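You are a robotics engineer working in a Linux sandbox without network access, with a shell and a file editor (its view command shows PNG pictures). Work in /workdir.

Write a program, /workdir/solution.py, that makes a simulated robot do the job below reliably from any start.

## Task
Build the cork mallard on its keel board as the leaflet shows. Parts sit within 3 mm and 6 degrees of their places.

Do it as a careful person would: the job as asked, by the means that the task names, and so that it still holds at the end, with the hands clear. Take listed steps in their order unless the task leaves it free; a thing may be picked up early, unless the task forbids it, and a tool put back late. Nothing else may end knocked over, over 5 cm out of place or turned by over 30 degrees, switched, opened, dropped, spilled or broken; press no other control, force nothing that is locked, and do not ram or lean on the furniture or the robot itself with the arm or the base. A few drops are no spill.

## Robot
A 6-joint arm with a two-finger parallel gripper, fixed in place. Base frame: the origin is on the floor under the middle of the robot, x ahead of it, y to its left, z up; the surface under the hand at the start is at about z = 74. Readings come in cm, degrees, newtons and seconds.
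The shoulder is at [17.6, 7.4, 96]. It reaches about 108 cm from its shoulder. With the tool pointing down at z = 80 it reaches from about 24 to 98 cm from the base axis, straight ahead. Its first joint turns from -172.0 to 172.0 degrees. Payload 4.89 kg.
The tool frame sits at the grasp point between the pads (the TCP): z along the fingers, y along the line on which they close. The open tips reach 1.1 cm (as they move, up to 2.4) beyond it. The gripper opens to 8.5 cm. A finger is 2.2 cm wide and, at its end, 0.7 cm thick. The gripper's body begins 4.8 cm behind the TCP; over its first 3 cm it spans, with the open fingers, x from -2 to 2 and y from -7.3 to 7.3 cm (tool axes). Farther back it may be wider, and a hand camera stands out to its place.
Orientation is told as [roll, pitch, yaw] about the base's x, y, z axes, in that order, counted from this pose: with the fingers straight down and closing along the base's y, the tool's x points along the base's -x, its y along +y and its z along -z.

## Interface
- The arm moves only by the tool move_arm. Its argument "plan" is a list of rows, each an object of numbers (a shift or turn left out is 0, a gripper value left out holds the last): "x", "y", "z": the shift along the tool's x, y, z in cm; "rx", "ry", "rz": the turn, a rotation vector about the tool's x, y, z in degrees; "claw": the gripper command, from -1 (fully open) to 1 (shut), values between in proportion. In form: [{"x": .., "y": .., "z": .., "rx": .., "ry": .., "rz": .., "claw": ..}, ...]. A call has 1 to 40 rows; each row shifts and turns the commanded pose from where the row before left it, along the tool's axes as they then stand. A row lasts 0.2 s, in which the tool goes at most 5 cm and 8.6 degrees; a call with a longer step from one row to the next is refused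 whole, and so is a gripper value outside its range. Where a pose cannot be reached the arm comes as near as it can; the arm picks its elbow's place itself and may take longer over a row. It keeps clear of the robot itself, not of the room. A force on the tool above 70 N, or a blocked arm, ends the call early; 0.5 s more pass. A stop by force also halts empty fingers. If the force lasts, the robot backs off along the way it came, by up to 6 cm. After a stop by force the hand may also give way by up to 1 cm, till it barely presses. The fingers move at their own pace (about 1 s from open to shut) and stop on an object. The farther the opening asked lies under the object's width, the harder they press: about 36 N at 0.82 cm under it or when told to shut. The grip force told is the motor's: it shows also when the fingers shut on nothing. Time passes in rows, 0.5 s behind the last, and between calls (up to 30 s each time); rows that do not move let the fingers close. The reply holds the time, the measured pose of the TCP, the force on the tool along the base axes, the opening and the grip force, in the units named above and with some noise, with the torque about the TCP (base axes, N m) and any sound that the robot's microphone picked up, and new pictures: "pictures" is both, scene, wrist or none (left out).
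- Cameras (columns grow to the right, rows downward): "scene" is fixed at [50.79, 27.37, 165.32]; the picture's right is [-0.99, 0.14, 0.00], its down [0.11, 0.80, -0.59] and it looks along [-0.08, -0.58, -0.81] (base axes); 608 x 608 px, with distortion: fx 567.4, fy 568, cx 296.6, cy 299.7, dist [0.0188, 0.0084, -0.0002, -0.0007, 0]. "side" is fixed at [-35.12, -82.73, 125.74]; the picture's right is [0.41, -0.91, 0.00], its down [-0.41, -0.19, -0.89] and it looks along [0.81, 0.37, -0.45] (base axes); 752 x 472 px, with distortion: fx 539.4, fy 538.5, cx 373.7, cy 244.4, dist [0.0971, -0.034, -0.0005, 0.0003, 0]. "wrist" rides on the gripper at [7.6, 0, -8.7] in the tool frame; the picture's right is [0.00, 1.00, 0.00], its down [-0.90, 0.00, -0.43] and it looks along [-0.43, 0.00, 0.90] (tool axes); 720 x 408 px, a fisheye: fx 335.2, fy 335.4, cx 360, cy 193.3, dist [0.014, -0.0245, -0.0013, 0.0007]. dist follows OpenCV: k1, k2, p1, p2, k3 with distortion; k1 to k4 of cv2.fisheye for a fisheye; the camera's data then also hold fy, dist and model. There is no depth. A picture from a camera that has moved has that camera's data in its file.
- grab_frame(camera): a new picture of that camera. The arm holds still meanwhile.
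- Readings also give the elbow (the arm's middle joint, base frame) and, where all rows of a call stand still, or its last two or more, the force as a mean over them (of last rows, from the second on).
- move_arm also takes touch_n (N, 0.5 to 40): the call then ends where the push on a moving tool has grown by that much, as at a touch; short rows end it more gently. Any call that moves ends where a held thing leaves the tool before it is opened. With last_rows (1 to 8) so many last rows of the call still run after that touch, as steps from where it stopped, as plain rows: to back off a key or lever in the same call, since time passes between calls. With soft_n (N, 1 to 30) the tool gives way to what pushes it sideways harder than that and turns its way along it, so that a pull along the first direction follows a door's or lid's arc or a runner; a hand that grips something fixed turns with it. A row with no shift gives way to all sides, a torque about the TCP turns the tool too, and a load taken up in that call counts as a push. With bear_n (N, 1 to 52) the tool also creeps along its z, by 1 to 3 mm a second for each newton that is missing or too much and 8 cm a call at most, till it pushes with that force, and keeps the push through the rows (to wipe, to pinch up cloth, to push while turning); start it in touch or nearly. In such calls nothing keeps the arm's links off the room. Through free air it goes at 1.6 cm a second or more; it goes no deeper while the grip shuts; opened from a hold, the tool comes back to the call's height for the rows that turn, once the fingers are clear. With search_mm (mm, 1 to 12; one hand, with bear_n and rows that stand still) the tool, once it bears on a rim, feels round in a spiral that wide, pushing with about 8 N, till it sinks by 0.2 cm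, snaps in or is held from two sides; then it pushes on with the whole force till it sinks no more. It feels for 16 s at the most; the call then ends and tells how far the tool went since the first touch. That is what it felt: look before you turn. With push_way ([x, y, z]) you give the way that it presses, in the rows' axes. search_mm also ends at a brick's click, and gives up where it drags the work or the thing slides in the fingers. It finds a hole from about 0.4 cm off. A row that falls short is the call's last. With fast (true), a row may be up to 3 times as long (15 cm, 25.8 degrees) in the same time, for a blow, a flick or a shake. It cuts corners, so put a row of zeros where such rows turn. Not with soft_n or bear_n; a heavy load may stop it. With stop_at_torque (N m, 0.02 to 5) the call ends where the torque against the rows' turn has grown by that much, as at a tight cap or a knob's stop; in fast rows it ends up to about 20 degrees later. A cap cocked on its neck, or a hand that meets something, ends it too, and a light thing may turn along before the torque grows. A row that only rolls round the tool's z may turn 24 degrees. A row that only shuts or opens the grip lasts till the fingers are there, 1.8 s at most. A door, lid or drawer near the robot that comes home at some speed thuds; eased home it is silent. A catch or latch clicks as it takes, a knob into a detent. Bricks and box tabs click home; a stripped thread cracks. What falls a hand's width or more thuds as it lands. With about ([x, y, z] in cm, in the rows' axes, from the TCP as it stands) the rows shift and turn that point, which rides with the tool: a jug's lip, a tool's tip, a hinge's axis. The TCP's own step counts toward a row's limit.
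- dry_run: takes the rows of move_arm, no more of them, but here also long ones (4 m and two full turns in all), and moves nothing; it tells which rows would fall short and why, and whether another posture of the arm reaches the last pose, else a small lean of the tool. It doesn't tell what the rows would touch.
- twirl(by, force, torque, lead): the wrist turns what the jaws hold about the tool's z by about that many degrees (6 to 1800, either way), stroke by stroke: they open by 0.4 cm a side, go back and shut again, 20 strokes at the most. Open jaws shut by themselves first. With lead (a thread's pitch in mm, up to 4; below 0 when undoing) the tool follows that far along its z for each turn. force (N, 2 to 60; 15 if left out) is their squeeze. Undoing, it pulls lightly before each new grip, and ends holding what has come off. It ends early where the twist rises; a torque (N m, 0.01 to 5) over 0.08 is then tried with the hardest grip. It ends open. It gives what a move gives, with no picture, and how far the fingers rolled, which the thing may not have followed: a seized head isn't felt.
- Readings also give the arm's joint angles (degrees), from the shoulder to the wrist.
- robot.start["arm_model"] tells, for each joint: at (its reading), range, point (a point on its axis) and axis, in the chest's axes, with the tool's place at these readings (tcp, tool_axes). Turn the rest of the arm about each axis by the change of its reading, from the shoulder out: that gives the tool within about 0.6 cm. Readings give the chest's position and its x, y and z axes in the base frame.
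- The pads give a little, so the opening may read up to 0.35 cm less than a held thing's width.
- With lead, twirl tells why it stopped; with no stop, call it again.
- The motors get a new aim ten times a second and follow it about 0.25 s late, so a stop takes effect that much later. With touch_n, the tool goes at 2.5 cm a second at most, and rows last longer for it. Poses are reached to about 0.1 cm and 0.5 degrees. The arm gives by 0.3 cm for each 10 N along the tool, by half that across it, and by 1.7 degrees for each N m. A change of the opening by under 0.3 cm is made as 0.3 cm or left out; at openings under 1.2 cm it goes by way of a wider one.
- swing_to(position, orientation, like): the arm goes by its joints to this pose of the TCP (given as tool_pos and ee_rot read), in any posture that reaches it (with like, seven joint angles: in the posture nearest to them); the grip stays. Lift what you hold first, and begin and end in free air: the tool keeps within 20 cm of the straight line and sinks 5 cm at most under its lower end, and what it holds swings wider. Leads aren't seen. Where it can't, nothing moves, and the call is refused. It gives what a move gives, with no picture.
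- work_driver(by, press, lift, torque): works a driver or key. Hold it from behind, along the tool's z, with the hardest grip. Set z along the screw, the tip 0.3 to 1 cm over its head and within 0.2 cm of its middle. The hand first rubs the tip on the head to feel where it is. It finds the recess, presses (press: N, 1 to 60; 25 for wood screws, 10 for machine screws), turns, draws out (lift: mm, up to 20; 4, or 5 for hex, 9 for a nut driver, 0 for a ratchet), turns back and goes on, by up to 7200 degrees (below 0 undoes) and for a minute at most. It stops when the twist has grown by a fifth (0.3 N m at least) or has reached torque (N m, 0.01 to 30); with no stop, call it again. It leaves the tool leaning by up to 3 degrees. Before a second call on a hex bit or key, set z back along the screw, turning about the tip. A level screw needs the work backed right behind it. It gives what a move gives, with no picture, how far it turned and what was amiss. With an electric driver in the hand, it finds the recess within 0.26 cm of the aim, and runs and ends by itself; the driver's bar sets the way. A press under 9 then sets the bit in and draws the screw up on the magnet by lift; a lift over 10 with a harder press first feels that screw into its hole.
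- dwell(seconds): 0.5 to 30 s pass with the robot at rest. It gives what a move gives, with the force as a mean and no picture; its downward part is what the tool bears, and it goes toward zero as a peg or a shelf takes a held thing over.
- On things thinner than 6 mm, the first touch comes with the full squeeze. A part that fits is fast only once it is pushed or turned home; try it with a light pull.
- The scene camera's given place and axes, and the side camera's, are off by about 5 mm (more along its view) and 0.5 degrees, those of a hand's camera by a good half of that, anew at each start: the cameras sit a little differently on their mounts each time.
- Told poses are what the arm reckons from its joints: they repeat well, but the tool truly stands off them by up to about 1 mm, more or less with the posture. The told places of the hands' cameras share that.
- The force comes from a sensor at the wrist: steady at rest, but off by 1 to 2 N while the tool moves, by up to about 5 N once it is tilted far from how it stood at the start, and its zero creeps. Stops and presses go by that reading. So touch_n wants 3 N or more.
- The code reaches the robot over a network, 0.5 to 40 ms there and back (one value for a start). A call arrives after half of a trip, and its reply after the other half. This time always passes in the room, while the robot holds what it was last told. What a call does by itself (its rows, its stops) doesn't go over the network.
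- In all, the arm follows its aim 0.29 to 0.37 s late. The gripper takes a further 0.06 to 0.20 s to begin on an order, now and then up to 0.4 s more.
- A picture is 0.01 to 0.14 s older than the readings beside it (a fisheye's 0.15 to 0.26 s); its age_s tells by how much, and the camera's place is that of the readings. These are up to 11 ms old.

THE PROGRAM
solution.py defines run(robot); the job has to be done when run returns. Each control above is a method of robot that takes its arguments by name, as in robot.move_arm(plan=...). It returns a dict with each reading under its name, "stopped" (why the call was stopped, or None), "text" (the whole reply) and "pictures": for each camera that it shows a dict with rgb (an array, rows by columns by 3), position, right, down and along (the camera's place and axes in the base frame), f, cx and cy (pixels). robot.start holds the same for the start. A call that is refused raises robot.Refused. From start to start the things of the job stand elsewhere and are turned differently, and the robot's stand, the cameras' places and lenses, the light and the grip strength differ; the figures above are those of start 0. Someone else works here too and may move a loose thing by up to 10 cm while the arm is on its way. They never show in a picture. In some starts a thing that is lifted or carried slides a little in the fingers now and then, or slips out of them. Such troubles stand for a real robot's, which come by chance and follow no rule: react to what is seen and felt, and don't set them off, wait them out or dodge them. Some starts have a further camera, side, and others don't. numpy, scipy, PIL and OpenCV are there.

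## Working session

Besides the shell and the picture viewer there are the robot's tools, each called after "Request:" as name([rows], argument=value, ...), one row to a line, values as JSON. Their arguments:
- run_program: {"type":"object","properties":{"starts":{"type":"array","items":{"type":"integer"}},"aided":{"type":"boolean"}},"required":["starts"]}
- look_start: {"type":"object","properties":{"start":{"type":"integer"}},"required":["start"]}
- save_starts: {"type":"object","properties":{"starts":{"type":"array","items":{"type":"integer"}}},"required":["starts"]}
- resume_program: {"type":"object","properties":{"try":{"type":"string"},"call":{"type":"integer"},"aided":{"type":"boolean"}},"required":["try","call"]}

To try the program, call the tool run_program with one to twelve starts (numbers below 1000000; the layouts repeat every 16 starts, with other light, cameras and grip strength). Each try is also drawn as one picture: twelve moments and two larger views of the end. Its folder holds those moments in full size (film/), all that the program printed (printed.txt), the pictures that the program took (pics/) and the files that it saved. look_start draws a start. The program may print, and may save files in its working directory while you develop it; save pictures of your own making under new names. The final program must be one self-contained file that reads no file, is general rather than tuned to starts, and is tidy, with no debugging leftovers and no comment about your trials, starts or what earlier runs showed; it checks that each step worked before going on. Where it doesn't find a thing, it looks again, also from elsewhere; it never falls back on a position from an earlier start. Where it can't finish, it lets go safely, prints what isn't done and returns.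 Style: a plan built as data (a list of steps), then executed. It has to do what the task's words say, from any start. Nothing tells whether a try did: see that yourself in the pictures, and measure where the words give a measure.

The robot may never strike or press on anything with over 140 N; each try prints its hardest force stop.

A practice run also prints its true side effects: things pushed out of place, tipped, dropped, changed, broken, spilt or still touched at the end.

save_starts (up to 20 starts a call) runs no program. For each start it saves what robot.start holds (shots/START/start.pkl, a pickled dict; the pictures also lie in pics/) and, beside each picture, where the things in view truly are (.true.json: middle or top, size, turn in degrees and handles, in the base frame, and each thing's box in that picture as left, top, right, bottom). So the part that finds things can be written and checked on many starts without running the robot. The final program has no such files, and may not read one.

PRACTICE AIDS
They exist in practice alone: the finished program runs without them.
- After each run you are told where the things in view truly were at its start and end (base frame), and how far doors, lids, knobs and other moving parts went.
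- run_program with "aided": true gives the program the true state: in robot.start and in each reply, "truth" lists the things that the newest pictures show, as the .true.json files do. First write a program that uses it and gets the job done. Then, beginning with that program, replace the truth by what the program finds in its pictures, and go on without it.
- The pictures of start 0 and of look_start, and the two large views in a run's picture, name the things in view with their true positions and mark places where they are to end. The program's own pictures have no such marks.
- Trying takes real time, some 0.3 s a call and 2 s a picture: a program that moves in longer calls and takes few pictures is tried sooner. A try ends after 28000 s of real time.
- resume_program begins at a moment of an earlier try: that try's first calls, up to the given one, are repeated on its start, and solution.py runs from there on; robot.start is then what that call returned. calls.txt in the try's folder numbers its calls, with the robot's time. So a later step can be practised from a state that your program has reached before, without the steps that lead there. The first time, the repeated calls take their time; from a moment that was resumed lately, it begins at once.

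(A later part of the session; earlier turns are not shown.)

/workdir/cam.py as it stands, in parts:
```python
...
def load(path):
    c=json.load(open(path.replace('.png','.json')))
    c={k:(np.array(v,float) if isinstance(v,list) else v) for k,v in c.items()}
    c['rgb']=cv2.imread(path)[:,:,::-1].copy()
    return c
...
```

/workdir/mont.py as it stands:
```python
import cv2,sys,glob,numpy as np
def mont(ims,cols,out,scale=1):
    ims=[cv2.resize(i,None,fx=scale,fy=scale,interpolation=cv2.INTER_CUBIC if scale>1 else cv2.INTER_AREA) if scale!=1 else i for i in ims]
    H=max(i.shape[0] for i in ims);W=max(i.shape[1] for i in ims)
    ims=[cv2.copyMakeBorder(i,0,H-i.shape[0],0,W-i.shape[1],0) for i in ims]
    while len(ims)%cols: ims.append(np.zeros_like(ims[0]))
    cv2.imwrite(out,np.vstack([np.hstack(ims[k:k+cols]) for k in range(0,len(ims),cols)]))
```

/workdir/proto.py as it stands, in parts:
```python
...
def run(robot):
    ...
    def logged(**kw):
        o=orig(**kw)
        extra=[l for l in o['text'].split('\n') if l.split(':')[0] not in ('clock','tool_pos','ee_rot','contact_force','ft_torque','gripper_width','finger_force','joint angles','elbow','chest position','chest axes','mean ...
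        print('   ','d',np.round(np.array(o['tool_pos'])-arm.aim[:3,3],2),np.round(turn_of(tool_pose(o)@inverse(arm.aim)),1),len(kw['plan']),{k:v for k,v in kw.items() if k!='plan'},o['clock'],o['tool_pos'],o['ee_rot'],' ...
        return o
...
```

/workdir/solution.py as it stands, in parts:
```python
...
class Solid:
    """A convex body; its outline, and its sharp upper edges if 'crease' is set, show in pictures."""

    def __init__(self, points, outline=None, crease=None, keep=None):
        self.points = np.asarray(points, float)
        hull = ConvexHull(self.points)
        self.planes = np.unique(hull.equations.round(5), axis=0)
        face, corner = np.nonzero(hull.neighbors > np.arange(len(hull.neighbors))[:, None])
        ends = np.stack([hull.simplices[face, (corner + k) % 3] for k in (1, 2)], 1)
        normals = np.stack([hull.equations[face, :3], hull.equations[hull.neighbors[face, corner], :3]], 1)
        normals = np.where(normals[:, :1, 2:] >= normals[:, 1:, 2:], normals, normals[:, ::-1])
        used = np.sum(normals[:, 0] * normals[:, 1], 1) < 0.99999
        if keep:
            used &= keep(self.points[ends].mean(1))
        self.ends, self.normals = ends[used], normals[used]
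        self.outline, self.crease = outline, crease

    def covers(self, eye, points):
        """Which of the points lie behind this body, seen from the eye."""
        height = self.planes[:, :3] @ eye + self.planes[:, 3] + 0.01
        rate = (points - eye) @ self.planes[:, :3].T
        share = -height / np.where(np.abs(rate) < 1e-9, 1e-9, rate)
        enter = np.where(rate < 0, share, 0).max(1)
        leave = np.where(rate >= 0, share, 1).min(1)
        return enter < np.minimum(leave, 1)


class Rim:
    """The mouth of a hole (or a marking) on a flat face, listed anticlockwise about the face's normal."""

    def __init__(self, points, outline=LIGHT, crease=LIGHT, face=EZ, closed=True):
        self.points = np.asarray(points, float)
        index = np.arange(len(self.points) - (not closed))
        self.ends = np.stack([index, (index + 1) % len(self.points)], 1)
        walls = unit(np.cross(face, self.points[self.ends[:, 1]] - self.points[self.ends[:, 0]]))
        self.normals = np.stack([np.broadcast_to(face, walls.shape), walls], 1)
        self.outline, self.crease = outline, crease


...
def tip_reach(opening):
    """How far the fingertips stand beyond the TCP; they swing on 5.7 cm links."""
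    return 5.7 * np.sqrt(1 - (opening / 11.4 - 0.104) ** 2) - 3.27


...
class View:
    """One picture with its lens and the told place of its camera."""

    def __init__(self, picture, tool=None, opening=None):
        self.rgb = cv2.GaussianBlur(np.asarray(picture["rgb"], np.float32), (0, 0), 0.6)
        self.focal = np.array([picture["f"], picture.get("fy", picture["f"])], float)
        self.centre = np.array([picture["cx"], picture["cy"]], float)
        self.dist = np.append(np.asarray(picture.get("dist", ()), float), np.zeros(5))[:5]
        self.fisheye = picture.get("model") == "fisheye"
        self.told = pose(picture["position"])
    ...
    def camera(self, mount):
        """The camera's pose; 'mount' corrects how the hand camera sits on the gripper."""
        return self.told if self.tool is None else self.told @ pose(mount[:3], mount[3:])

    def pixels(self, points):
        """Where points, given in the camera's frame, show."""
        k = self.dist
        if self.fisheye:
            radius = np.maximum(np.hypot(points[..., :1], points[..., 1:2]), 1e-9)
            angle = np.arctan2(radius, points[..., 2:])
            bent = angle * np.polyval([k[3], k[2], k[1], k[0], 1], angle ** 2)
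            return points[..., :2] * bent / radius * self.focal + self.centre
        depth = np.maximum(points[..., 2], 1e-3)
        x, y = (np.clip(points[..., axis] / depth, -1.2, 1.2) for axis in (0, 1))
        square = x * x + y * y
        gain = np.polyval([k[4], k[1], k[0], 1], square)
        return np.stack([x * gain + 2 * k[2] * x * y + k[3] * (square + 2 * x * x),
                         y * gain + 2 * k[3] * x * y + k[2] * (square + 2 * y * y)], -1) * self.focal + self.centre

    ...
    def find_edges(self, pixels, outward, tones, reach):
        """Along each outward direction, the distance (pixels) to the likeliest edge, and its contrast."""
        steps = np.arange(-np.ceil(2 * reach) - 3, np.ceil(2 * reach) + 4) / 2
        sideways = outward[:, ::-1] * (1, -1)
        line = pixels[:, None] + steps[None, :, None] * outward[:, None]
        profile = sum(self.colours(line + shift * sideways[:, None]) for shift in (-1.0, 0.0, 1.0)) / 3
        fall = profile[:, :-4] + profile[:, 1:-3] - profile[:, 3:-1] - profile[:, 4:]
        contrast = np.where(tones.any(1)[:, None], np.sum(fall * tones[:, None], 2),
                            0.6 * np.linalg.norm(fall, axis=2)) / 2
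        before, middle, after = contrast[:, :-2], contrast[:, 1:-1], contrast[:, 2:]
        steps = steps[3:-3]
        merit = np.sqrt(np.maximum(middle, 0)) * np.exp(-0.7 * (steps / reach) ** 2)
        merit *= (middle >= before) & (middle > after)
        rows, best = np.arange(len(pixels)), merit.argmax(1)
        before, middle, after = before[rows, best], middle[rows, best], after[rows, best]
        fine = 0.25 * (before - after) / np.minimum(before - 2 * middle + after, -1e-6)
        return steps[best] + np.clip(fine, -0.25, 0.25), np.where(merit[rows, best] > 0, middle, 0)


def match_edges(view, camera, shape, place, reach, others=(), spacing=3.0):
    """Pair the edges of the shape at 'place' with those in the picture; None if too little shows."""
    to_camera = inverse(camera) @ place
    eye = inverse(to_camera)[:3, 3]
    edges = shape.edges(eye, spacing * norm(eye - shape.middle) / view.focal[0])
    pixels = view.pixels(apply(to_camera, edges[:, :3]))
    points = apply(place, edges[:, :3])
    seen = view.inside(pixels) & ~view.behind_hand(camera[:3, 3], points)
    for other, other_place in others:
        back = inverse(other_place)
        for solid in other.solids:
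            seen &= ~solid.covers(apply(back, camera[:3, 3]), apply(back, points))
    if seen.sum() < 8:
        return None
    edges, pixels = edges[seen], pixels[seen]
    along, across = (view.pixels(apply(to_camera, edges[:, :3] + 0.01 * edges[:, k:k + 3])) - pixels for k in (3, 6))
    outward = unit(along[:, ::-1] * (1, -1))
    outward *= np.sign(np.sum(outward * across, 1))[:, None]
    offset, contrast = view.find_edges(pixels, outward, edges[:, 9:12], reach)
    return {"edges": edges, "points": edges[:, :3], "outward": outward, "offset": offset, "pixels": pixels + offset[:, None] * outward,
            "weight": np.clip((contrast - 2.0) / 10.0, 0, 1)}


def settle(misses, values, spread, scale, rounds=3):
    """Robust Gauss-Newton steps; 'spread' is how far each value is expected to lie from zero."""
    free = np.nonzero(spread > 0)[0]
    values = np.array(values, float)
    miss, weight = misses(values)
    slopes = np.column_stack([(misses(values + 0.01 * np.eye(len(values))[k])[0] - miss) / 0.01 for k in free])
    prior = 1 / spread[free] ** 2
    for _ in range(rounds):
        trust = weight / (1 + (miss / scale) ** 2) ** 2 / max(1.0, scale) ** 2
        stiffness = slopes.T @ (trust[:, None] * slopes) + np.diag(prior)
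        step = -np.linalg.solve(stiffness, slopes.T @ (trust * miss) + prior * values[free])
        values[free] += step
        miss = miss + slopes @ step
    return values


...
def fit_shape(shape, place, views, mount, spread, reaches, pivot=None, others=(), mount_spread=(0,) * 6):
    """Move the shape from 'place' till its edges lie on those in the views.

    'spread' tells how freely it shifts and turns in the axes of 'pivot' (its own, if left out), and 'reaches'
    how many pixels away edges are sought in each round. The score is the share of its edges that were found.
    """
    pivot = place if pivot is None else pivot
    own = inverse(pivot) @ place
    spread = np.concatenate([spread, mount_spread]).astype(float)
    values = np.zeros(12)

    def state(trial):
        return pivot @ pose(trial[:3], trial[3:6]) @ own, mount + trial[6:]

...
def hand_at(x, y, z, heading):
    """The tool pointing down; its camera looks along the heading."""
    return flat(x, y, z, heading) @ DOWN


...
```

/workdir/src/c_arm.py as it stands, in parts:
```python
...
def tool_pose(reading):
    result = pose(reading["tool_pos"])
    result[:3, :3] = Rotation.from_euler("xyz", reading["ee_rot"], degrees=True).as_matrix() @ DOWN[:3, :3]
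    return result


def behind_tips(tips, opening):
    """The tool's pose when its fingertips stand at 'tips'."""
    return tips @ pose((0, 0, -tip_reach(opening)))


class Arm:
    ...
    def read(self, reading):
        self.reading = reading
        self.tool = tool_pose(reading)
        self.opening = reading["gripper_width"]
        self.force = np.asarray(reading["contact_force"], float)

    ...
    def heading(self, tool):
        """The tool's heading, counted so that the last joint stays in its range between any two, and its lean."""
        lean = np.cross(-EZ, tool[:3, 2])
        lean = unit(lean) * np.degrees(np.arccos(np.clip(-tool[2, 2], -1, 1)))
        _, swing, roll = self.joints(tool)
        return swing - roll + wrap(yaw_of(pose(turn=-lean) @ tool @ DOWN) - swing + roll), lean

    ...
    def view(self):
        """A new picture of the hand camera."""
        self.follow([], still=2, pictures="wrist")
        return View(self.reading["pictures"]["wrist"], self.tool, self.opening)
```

Request:
run_program(starts=[24,25,26,27,28,29,30,31], aided=true)

```text
start 24: the program ran to its end; ended at 27 s after 15 calls; force stops 0; side effects: none; picture: runs/009_start24/film.png
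truly, at the start (base frame, cm): ballast weight middle [44.7, -33.0, 74.7], turned -141.0 degrees; ballast weight middle [52.7, -31.8, 74.7], turned 105.0 degrees; tan cork ring middle [19.1, -60.4, 74.9], turned -126.0 degrees; dark cork ring middle [76.3, -25.6, 74.9], turned -138.0 degrees; notched cork ring middle [33.4, -67.7, 74.9], turned -135.0 degrees; tail board middle [33.8, -45.8, 75.5], turned 126.0 degrees; cork back middle [62.2, -16.4, 75.8], turned -150.0 degrees; neck collar middle [41.0, -43.8, 74.4], turned -35.0 degrees; mallard head middle [47.9, -71.5, 76.9], turned -97.0 degrees; bill middle [55.2, -56.3, 74.9], turned -128.0 degrees
truly, at the end (base frame, cm): ballast weight middle [44.7, -33.0, 74.7], turned -141.0 degrees; ballast weight middle [52.7, -31.8, 74.7], turned 105.0 degrees; tan cork ring middle [19.1, -60.4, 74.9], turned -126.0 degrees; dark cork ring middle [76.3, -25.6, 74.9], turned -138.0 degrees; notched cork ring middle [33.4, -67.7, 74.9], turned -135.0 degrees; tail board middle [33.8, -45.8, 75.5], turned 126.0 degrees; cork back middle [62.2, -16.4, 75.8], turned -150.0 degrees; neck collar middle [41.0, -43.8, 74.4], turned -35.0 degrees; mallard head middle [47.9, -71.5, 76.9], turned -97.0 degrees; bill middle [55.2, -56.3, 74.9], turned -128.0 degrees; keel board middle [53.0, -44.5, 80.9], turned -135.0 degrees; leaflet middle [76.9, -59.7, 87.3], turned -127.0 degrees

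start 25: the program ran to its end; ended at 25 s after 15 calls; force stops 0; side effects: none; picture: runs/009_start25/film.png
truly, at the start (base frame, cm): ballast weight middle [43.5, -71.0, 74.7], turned 129.0 degrees; ballast weight middle [65.1, -47.1, 74.7], turned -40.0 degrees; tan cork ring middle [14.9, -68.2, 74.9], turned -135.0 degrees; dark cork ring middle [78.8, -36.4, 74.9], turned -166.0 degrees; notched cork ring middle [37.6, -93.4, 74.9], turned 130.0 degrees; tail board middle [33.6, -48.4, 75.5], turned -17.0 degrees; cork back middle [62.9, -20.9, 75.8], turned 23.0 degrees; neck collar middle [40.9, -43.5, 74.4], turned 18.0 degrees; mallard head middle [47.0, -78.6, 76.9], turned -143.0 degrees; bill middle [62.7, -65.3, 74.9], turned 44.0 degrees
truly, at the end (base frame, cm): ballast weight middle [43.5, -71.0, 74.7], turned 129.0 degrees; ballast weight middle [65.1, -47.1, 74.7], turned -40.0 degrees; tan cork ring middle [14.9, -68.2, 74.9], turned -135.0 degrees; dark cork ring middle [78.8, -36.4, 74.9], turned -166.0 degrees; notched cork ring middle [37.6, -93.4, 74.9], turned 130.0 degrees; tail board middle [33.6, -48.4, 75.5], turned -17.0 degrees; cork back middle [62.9, -20.9, 75.8], turned 23.0 degrees; neck collar middle [40.9, -43.5, 74.4], turned 18.0 degrees; mallard head middle [47.0, -78.6, 76.9], turned -143.0 degrees; bill middle [62.7, -65.3, 74.9], turned 44.0 degrees; keel board middle [49.5, -55.1, 80.9], turned -135.0 degrees; leaflet middle [78.3, -69.1, 87.3], turned -135.0 degrees

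start 26: the program ran to its end; ended at 29 s after 15 calls; force stops 0; side effects: none; picture: runs/009_start26/film.png
truly, at the start (base frame, cm): ballast weight middle [44.4, -46.4, 74.7], turned -77.0 degrees; ballast weight middle [46.8, -27.9, 74.7], turned 156.0 degrees; tan cork ring middle [28.4, -57.3, 74.9], turned -136.0 degrees; dark cork ring middle [89.7, -31.8, 74.9], turned -132.0 degrees; notched cork ring middle [42.5, -70.1, 74.9], turned -126.0 degrees; tail board middle [42.3, -40.1, 75.5], turned -136.0 degrees; cork back middle [74.5, -17.8, 75.8], turned -128.0 degrees; neck collar middle [51.2, -34.6, 74.4], turned -126.0 degrees; mallard head middle [60.7, -60.1, 76.9], turned 176.0 degrees; bill middle [60.9, -29.3, 74.9], turned 146.0 degrees
truly, at the end (base frame, cm): ballast weight middle [44.4, -46.4, 74.7], turned -77.0 degrees; ballast weight middle [46.8, -27.9, 74.7], turned 156.0 degrees; tan cork ring middle [28.4, -57.3, 74.9], turned -136.0 degrees; dark cork ring middle [89.7, -31.8, 74.9], turned -132.0 degrees; notched cork ring middle [42.5, -70.1, 74.9], turned -126.0 degrees; tail board middle [42.3, -40.1, 75.5], turned -136.0 degrees; cork back middle [74.5, -17.8, 75.8], turned -128.0 degrees; neck collar middle [51.2, -34.6, 74.4], turned -126.0 degrees; mallard head middle [60.7, -60.1, 76.9], turned 176.0 degrees; bill middle [60.9, -29.3, 74.9], turned 146.0 degrees; keel board middle [60.1, -44.5, 80.9], turned -135.0 degrees; leaflet middle [82.6, -65.7, 87.3], turned -138.0 degrees

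start 27: the program ran to its end; ended at 24 s after 12 calls; force stops 0; side effects: none; picture: runs/009_start27/film.png
truly, at the start (base frame, cm): ballast weight middle [47.0, -37.9, 74.7], turned -53.0 degrees; ballast weight middle [52.3, -17.1, 74.7], turned -8.0 degrees; tan cork ring middle [25.9, -52.8, 74.9], turned -141.0 degrees; dark cork ring middle [89.7, -20.3, 74.9], turned 52.0 degrees; notched cork ring middle [40.7, -76.6, 74.9], turned 114.0 degrees; tail board middle [39.9, -33.3, 75.5], turned -165.0 degrees; cork back middle [70.9, -11.0, 75.8], turned -118.0 degrees; neck collar middle [54.7, -25.8, 74.4], turned -117.0 degrees; mallard head middle [59.5, -57.0, 76.9], turned -35.0 degrees; bill middle [70.5, -40.7, 74.9], turned -140.0 degrees; keel board middle [56.6, -41.0, 80.9], turned -135.0 degrees
truly, at the end (base frame, cm): ballast weight middle [47.0, -37.9, 74.7], turned -53.0 degrees; ballast weight middle [52.3, -17.1, 74.7], turned -8.0 degrees; tan cork ring middle [25.9, -52.8, 74.9], turned -141.0 degrees; dark cork ring middle [89.7, -20.3, 74.9], turned 52.0 degrees; notched cork ring middle [40.7, -76.6, 74.9], turned 114.0 degrees; tail board middle [39.9, -33.3, 75.5], turned -165.0 degrees; cork back middle [70.9, -11.0, 75.8], turned -118.0 degrees; neck collar middle [54.7, -25.8, 74.4], turned -117.0 degrees; mallard head middle [59.5, -57.0, 76.9], turned -35.0 degrees; bill middle [70.5, -40.7, 74.9], turned -140.0 degrees; keel board middle [56.6, -41.0, 80.9], turned -135.0 degrees; leaflet middle [79.9, -58.8, 87.3], turned -138.0 degrees

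start 28: the program ran to its end; ended at 24 s after 12 calls; force stops 0; side effects: none; picture: runs/009_start28/film.png
truly, at the start (base frame, cm): ballast weight middle [56.1, -62.5, 74.7], turned 0.0 degrees; ballast weight middle [47.8, -34.9, 74.7], turned -109.0 degrees; tan cork ring middle [30.8, -57.5, 74.9], turned -137.0 degrees; dark cork ring middle [86.0, -20.5, 74.9], turned -138.0 degrees; notched cork ring middle [43.0, -78.9, 74.9], turned 110.0 degrees; tail board middle [43.2, -42.9, 75.5], turned 115.0 degrees; cork back middle [69.7, -14.3, 75.8], turned 63.0 degrees; neck collar middle [60.1, -28.6, 74.4], turned -45.0 degrees; mallard head middle [62.7, -65.4, 76.9], turned 65.0 degrees; bill middle [97.0, -34.7, 74.9], turned 7.0 degrees; keel board middle [60.1, -44.5, 80.9], turned -135.0 degrees
truly, at the end (base frame, cm): ballast weight middle [56.1, -62.5, 74.7], turned 0.0 degrees; ballast weight middle [47.8, -34.9, 74.7], turned -109.0 degrees; tan cork ring middle [30.8, -57.5, 74.9], turned -137.0 degrees; dark cork ring middle [86.0, -20.5, 74.9], turned -138.0 degrees; notched cork ring middle [43.0, -78.9, 74.9], turned 110.0 degrees; tail board middle [43.2, -42.9, 75.5], turned 115.0 degrees; cork back middle [69.7, -14.3, 75.8], turned 63.0 degrees; neck collar middle [60.1, -28.6, 74.4], turned -45.0 degrees; mallard head middle [62.7, -65.4, 76.9], turned 65.0 degrees; keel board middle [60.1, -44.5, 80.9], turned -135.0 degrees; leaflet middle [83.7, -65.8, 87.3], turned -132.0 degrees

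start 29: the program ran to its end; ended at 27 s after 15 calls; force stops 0; side effects: none; picture: runs/009_start29/film.png
truly, at the start (base frame, cm): ballast weight middle [53.1, -38.9, 74.7], turned -44.0 degrees; ballast weight middle [58.9, -67.9, 74.7], turned -159.0 degrees; tan cork ring middle [23.7, -58.3, 74.9], turned -137.0 degrees; dark cork ring middle [87.2, -29.4, 74.9], turned 70.0 degrees; notched cork ring middle [34.4, -78.7, 74.9], turned -49.0 degrees; tail board middle [41.2, -39.5, 75.5], turned -91.0 degrees; cork back middle [72.3, -18.7, 75.8], turned 40.0 degrees; neck collar middle [58.2, -29.7, 74.4], turned -133.0 degrees; mallard head middle [53.4, -84.7, 76.9], turned 147.0 degrees; bill middle [71.4, -50.2, 74.9], turned 78.0 degrees
truly, at the end (base frame, cm): ballast weight middle [53.1, -38.9, 74.7], turned -44.0 degrees; ballast weight middle [58.9, -67.9, 74.7], turned -159.0 degrees; tan cork ring middle [23.7, -58.3, 74.9], turned -137.0 degrees; dark cork ring middle [87.2, -29.4, 74.9], turned 70.0 degrees; notched cork ring middle [34.4, -78.7, 74.9], turned -49.0 degrees; tail board middle [41.2, -39.5, 75.5], turned -91.0 degrees; cork back middle [72.3, -18.7, 75.8], turned 40.0 degrees; neck collar middle [58.2, -29.7, 74.4], turned -133.0 degrees; mallard head middle [53.4, -84.7, 76.9], turned 147.0 degrees; bill middle [71.4, -50.2, 74.9], turned 78.0 degrees; keel board middle [56.6, -48.1, 80.9], turned -135.0 degrees; leaflet middle [79.1, -69.9, 87.3], turned -133.0 degrees

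start 30: the program ran to its end; ended at 23 s after 12 calls; force stops 0; side effects: none; picture: runs/009_start30/film.png
truly, at the start (base frame, cm): ballast weight middle [40.8, -44.2, 74.7], turned 156.0 degrees; ballast weight middle [26.9, -47.3, 74.7], turned -46.0 degrees; tan cork ring middle [12.4, -72.5, 74.9], turned -150.0 degrees; dark cork ring middle [85.0, -47.1, 74.9], turned -53.0 degrees; notched cork ring middle [27.1, -85.8, 74.9], turned -131.0 degrees; tail board middle [30.5, -53.5, 75.5], turned -156.0 degrees; cork back middle [57.4, -23.7, 75.8], turned -130.0 degrees; neck collar middle [44.8, -37.4, 74.4], turned -174.0 degrees; mallard head middle [57.8, -69.5, 76.9], turned 103.0 degrees; bill middle [71.2, -51.4, 74.9], turned -49.0 degrees; keel board middle [49.5, -55.1, 80.9], turned -135.0 degrees
truly, at the end (base frame, cm): ballast weight middle [40.8, -44.2, 74.7], turned 156.0 degrees; ballast weight middle [26.9, -47.3, 74.7], turned -46.0 degrees; tan cork ring middle [12.4, -72.5, 74.9], turned -150.0 degrees; dark cork ring middle [85.0, -47.1, 74.9], turned -53.0 degrees; notched cork ring middle [27.1, -85.8, 74.9], turned -131.0 degrees; tail board middle [30.5, -53.5, 75.5], turned -156.0 degrees; cork back middle [57.4, -23.7, 75.8], turned -130.0 degrees; neck collar middle [44.8, -37.4, 74.4], turned -174.0 degrees; mallard head middle [57.8, -69.5, 76.9], turned 103.0 degrees; bill middle [71.2, -51.4, 74.9], turned -49.0 degrees; keel board middle [49.5, -55.1, 80.9], turned -135.0 degrees; leaflet middle [70.7, -80.3, 87.3], turned -130.0 degrees

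start 31: the program ran to its end; ended at 24 s after 12 calls; force stops 0; side effects: none; picture: runs/009_start31/film.png
truly, at the start (base frame, cm): ballast weight middle [48.8, -35.5, 74.7], turned 42.0 degrees; ballast weight middle [69.2, -36.3, 74.7], turned -124.0 degrees; tan cork ring middle [17.1, -62.5, 74.9], turned -140.0 degrees; dark cork ring middle [84.8, -28.9, 74.9], turned 117.0 degrees; notched cork ring middle [37.0, -79.8, 74.9], turned 149.0 degrees; tail board middle [36.4, -43.4, 75.5], turned -26.0 degrees; cork back middle [59.6, -15.1, 75.8], turned 45.0 degrees; neck collar middle [73.8, -44.2, 74.4], turned 18.0 degrees; mallard head middle [43.1, -63.0, 76.9], turned 0.0 degrees; bill middle [64.5, -29.1, 74.9], turned -162.0 degrees; keel board middle [53.0, -44.5, 80.9], turned -135.0 degrees
truly, at the end (base frame, cm): ballast weight middle [48.8, -35.5, 74.7], turned 42.0 degrees; ballast weight middle [69.2, -36.3, 74.7], turned -124.0 degrees; tan cork ring middle [17.1, -62.5, 74.9], turned -140.0 degrees; dark cork ring middle [84.8, -28.9, 74.9], turned 117.0 degrees; notched cork ring middle [37.0, -79.8, 74.9], turned 149.0 degrees; tail board middle [36.4, -43.4, 75.5], turned -26.0 degrees; cork back middle [59.6, -15.1, 75.8], turned 45.0 degrees; neck collar middle [73.8, -44.2, 74.4], turned 18.0 degrees; mallard head middle [43.1, -63.0, 76.9], turned 0.0 degrees; bill middle [64.5, -29.1, 74.9], turned -162.0 degrees; keel board middle [53.0, -44.5, 80.9], turned -135.0 degrees; leaflet middle [75.4, -67.3, 87.3], turned -139.0 degrees
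```

```bash
cd /workdir; python - <<'E'
import pickle,glob,cv2
from mont import mont
ims=[]
for s in (21,22,28,29):
    st,out=pickle.load(open(glob.glob(f'runs/00[89]_start{s}/views.pkl')[0],'rb'))
    ims+=[o['pictures']['wrist']['rgb'][:,:,::-1] for o in out[:3]]
mont(ims,3,'v/a.png',.8)
E
```

```text
(no output)
```

View /workdir/v/a.png

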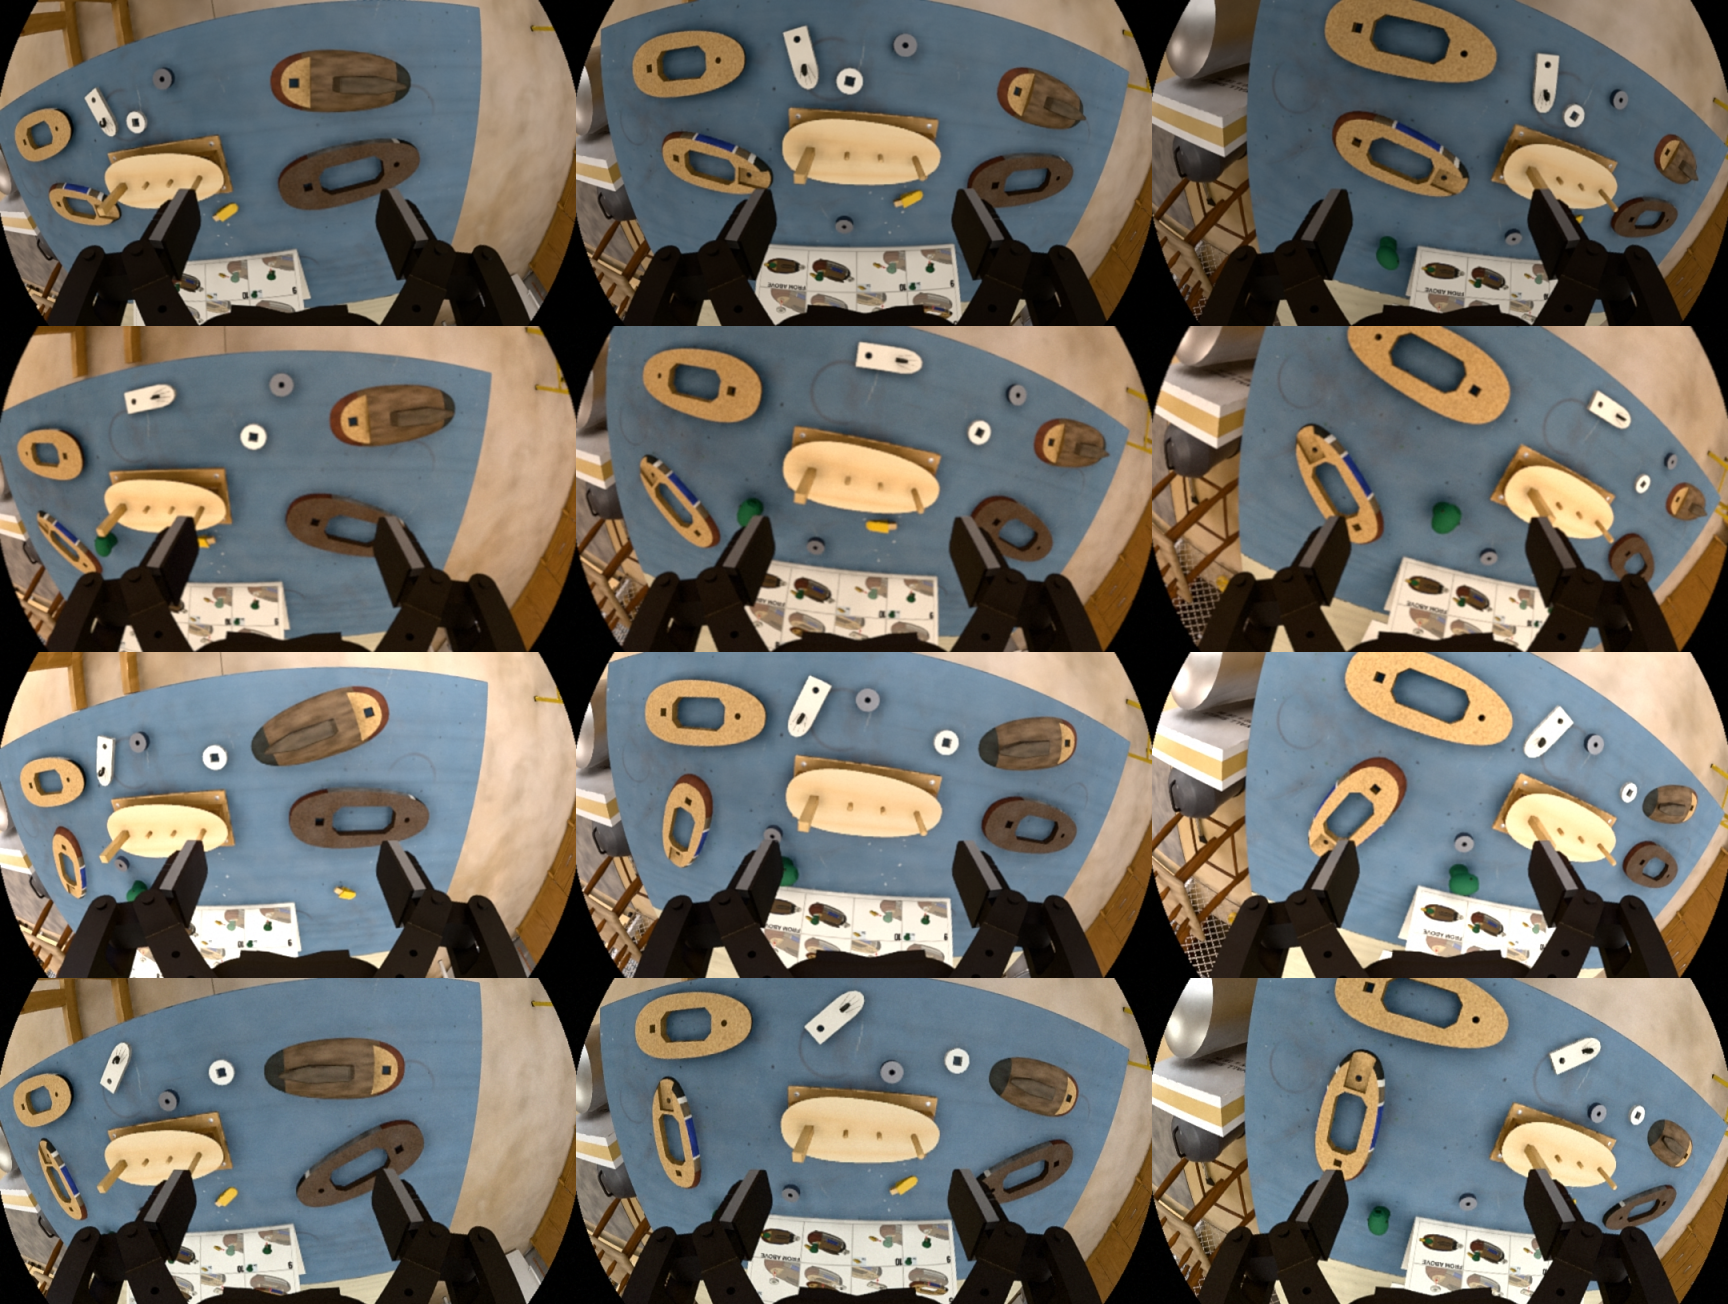

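```bash
cd /workdir; mkdir -p old; cp -r src old/src0; cp proto.py old/; cat > src/a_vision.py <<'E'
"""Builds the cork mallard on its keel board, part by part as the leaflet shows.

The parts are known by their shapes and colours. Each is found in the hand camera's pictures, gripped, measured
in the fingers, eased onto its pins and checked where it sits. Lengths are in cm, angles in degrees.
"""
import itertools
from dataclasses import dataclass
from functools import cached_property
from typing import NamedTuple

import cv2
import numpy as np
from scipy.spatial import ConvexHull
from scipy.spatial.transform import Rotation

# ---------------------------------------------------------------- poses (4 x 4 matrices)

EX, EY, EZ = np.eye(3)
inverse = np.linalg.inv


def pose(at=(0, 0, 0), turn=(0, 0, 0)):
    """A pose from a position and a rotation vector; many poses from arrays of them."""
    at, turn = np.broadcast_arrays(at, turn)
    result = np.zeros(at.shape[:-1] + (4, 4))
    rotation = Rotation.from_rotvec(np.array(turn, float).reshape(-1, 3), degrees=True)
    result[..., :3, :3] = rotation.as_matrix().reshape(at.shape + (3,))
    result[..., :3, 3] = at
    result[..., 3, 3] = 1
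    return result


def flat(x, y, z, yaw=0.0):
    return pose((x, y, z), (0, 0, yaw))


def spins(angles, axis=EZ):
    return pose(turn=np.outer(angles, axis))


def apply(frame, points):
    return np.asarray(points, float) @ frame[:3, :3].T + frame[:3, 3]


def apply_each(frames, points):
    return points @ np.swapaxes(frames[..., :3, :3], -1, -2) + frames[..., None, :3, 3]


def shifted(frame, by):
    return pose(by) @ frame


def turn_of(frame):
    return Rotation.from_matrix(frame[:3, :3]).as_rotvec(degrees=True)


def yaw_of(frame):
    return np.degrees(np.arctan2(frame[1, 0], frame[0, 0]))


def wrap(angle):
    return (angle + 180) % 360 - 180


def unit(vectors):
    vectors = np.asarray(vectors, float)
    return vectors / np.maximum(np.linalg.norm(vectors, axis=-1, keepdims=True), 1e-12)


def norm(vector):
    return float(np.linalg.norm(vector))


def angle_between(first, last):
    return np.degrees(np.arccos(np.clip(np.sum(unit(first) * unit(last), -1), -1, 1)))


def turn_between(first, last):
    """The rotation vector of the shortest turn from one direction to the other."""
    return unit(np.cross(first, last)) * angle_between(first, last)


# ---------------------------------------------------------------- shapes

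# How the colour changes across an edge: this mix of red, green and blue falls going outward.
LIGHT = (0.6, 0.4, 0.0)
SHADE = (-0.5, -0.5, 0.0)
WARM = (0.9, 0.0, -0.9)
ANY = (0.0, 0.0, 0.0)


class Solid:
    """A convex body; its outline, and its sharp upper edges if 'crease' is set, show in pictures."""

    def __init__(self, points, outline=None, crease=None, keep=None):
        self.points = np.asarray(points, float)
        hull = ConvexHull(self.points)
        self.triangles = self.points[hull.simplices]
        self.planes = np.unique(hull.equations.round(5), axis=0)
        face, corner = np.nonzero(hull.neighbors > np.arange(len(hull.neighbors))[:, None])
        ends = np.stack([hull.simplices[face, (corner + k) % 3] for k in (1, 2)], 1)
        normals = np.stack([hull.equations[face, :3], hull.equations[hull.neighbors[face, corner], :3]], 1)
        normals = np.where(normals[:, :1, 2:] >= normals[:, 1:, 2:], normals, normals[:, ::-1])
        used = np.sum(normals[:, 0] * normals[:, 1], 1) < 0.99999
        if keep:
            used &= keep(self.points[ends].mean(1))
        self.ends, self.normals = ends[used], normals[used]
        self.outline, self.crease = outline, crease

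    @cached_property
    def skin(self):
        """Points spread over the surface."""
        first, second, third = np.swapaxes(self.triangles, 0, 1)
        areas = np.linalg.norm(np.cross(second - first, third - first), axis=1) / 2
        chance = np.random.default_rng(0)
        count = int(min(6 * areas.sum(), 3000))
        chosen = self.triangles[chance.choice(len(areas), count, p=areas / areas.sum())]
        return np.concatenate([self.points, np.sum(chosen * chance.dirichlet((1, 1, 1), count)[..., None], 1)])

    def holds(self, points, margin=0.0):
        return (points @ self.planes[:, :3].T + self.planes[:, 3]).max(1) < margin

    def covers(self, eye, points):
        """Which of the points lie behind this body, seen from the eye."""
        height = self.planes[:, :3] @ eye + self.planes[:, 3] + 0.01
        rate = (points - eye) @ self.planes[:, :3].T
        share = -height / np.where(np.abs(rate) < 1e-9, 1e-9, rate)
        enter = np.where(rate < 0, share, 0).max(1)
        leave = np.where(rate >= 0, share, 1).min(1)
        return enter < np.minimum(leave, 1)


class Rim:
    """The mouth of a hole (or a marking) on a flat face, listed anticlockwise about the face's normal."""

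    def __init__(self, points, outline=LIGHT, crease=LIGHT, face=EZ, closed=True):
        self.points = np.asarray(points, float)
        index = np.arange(len(self.points) - (not closed))
        self.ends = np.stack([index, (index + 1) % len(self.points)], 1)
        walls = unit(np.cross(face, self.points[self.ends[:, 1]] - self.points[self.ends[:, 0]]))
        self.normals = np.stack([np.broadcast_to(face, walls.shape), walls], 1)
        self.outline, self.crease = outline, crease


class Shape:
    """Solids and rims; 'hollow' is a solid that is cut out of the others."""

    def __init__(self, *pieces, hollow=None):
        self.pieces, self.hollow = pieces, hollow
        self.solids = [piece for piece in pieces if isinstance(piece, Solid)]
        points = np.concatenate([solid.points for solid in self.solids])
        self.low, self.high = points.min(0), points.max(0)
        self.middle = (self.low + self.high) / 2
        self.radius = norm(self.high - self.middle)
        ways = np.random.default_rng(0).normal(size=(3, 150)) / (self.high - self.low)[:, None]
        self.corners = points[np.unique((points @ ways).argmax(0))]

    @cached_property
    def skin(self):
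        points = np.concatenate([solid.skin for solid in self.solids])
        return points[~self.hollow.holds(points)] if self.hollow else points

    def edges(self, eye, spacing):
        """Points on the edges that show from the eye: place, direction, way out and tone, three numbers each."""
        found = [np.zeros((0, 12))]
        for piece in self.pieces:
            first, last = piece.points[piece.ends[:, 0]], piece.points[piece.ends[:, 1]]
            sight = unit(eye - (first + last) / 2)
            facing = np.sum(piece.normals * sight[:, None], 2)
            shows = facing > 0
            outline = shows[:, 0] & ~shows[:, 1] if isinstance(piece, Rim) else shows[:, 0] != shows[:, 1]
            sharp = np.sum(piece.normals[:, 0] * piece.normals[:, 1], 1) < 0.6
            crease = shows.all(1) & sharp & (facing[:, 1] > 0.03)
            for chosen, tone in ((outline, piece.outline), (crease, piece.crease)):
                index = np.nonzero(chosen)[0]
                if tone is None or not len(index):
                    continue
                run = last[index] - first[index]
                length = np.linalg.norm(np.cross(run, sight[index]), axis=1) / spacing
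                total = np.cumsum(length)
                marks = np.arange(0.5, total[-1])
                which = np.searchsorted(total, marks)
                share = 1 - (total[which] - marks) / length[which]
                index, run = index[which], run[which]
                place = first[index] + share[:, None] * run
                upper, lower = piece.normals[index, 0], piece.normals[index, 1]
                across = unit(np.cross(run, sight[index]))
                out = upper + lower if chosen is outline else lower - upper
                across *= np.sign(np.sum(across * out, 1))[:, None]
                seen = np.ones(len(place), bool)
                for solid in self.solids:
                    if solid is not piece and not (isinstance(piece, Rim) and solid is self.solids[0]):
                        seen &= ~solid.covers(eye, place + 0.06 * across)
                found.append(np.column_stack([place, unit(run), across, np.tile(tone, (len(place), 1))])[seen])
        return np.concatenate(found)


def at_height(outline, z):
    return np.column_stack([outline, np.full(len(outline), z)])


def stack(*layers):
    return np.concatenate([at_height(outline, z) for outline, z in layers])


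def circle(radius, x=0.0, count=32):
    angle = np.arange(count) * 2 * np.pi / count
    return np.column_stack([x + radius * np.cos(angle), radius * np.sin(angle)])


def oblong(half_x, half_y, x=0.0, corner=0.0):
    if not corner:
        return np.array([(half_x, -half_y), (half_x, half_y), (-half_x, half_y), (-half_x, -half_y)]) + (x, 0)
    half = np.array([(half_x - corner, -half_y), (half_x, corner - half_y),
                     (half_x, half_y - corner), (half_x - corner, half_y)])
    return np.concatenate([half, -half]) + (x, 0)


def egg(x, half_length, half_width, count=64):
    angle = (np.arange(count) + 0.5) * 2 * np.pi / count
    along, across = (np.sign(wave) * np.abs(wave) ** (1 / 1.2) for wave in (np.cos(angle), np.sin(angle)))
    return np.column_stack([x + half_length * along, half_width * across * (1 + 0.12 * along)])


def ball(middle, radius, count=5):
    lift = (np.arange(count) + 0.5) * np.pi / count
    return np.asarray(middle) + radius * stack(*[(circle(np.sin(a), count=2 * count), np.cos(a)) for a in lift])


def lattice(xs, ys, zs):
    return np.array(list(itertools.product(xs, ys, zs)), float)


def block(low, high):
    return lattice(*zip(low, high))


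# ---------------------------------------------------------------- the hand

FULL_OPENING = 8.5
DOWN = pose(turn=(0, 180, 0))


def hand_at(x, y, z, heading):
    """The tool pointing down; its camera looks along the heading."""
    return flat(x, y, z, heading) @ DOWN


def tip_reach(opening):
    """How far the fingertips stand beyond the TCP; they swing on 5.7 cm links."""
    return 5.7 * np.sqrt(1 - (opening / 11.4 - 0.104) ** 2) - 3.27


def backed_off(tool, distance):
    return tool @ pose((0, 0, -distance))


def behind_tips(tips, opening):
    """The tool's pose when its fingertips stand at 'tips'."""
    return backed_off(tips, tip_reach(opening))


def hand_blocks(opening):
    """The fingers and the palm as boxes (low and high corners) in the tool frame."""
    tip, half = tip_reach(opening), opening / 2
    blocks = [((-2.0, -7.3, -8.0), (2.0, 7.3, -4.8))]
    for side in (-1, 1):
        for depth, inner, outer, top, bottom in ((1.1, half, half + 0.8, tip - 3.9, tip),
                                                 (0.8, half, half + 1.5, tip - 3.9, tip - 1.9),
                                                 (1.9, half + 0.2, half + 3.2, -4.8, tip - 3.7)):
            near, far = sorted((side * inner, side * outer))
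            blocks.append(((-depth, near, top), (depth, far, bottom)))
    return np.array(blocks)


# The gripper's body, its camera and its plug, with some room to spare.
HAND_REAR = np.array([((-4.8, -4.8, -22.0), (4.8, 4.8, -8.0)), ((0.0, -3.0, -13.0), (10.8, 3.0, -7.4)),
                      ((-6.8, -3.0, -14.0), (0.0, 3.0, -7.5))])
WRIST_RADIUS = 7.5


# ---------------------------------------------------------------- pictures

# Colours as logarithms: brightness, red over blue, green over both; counted from those of the blue table top.
TABLE_COLOUR = (4.67, -0.31, 0.05)
PALETTE = {"table": [(0, 0, 0), (-0.6, 0, 0)], "grey": [(0, 0.32, -0.05)], "white": [(0.75, 0.42, -0.02)],
           "pale": [(0.62, 0.74, 0.02)], "tan": [(0.22, 1.0, 0.065)], "brown": [(-0.42, 0.88, 0.005)],
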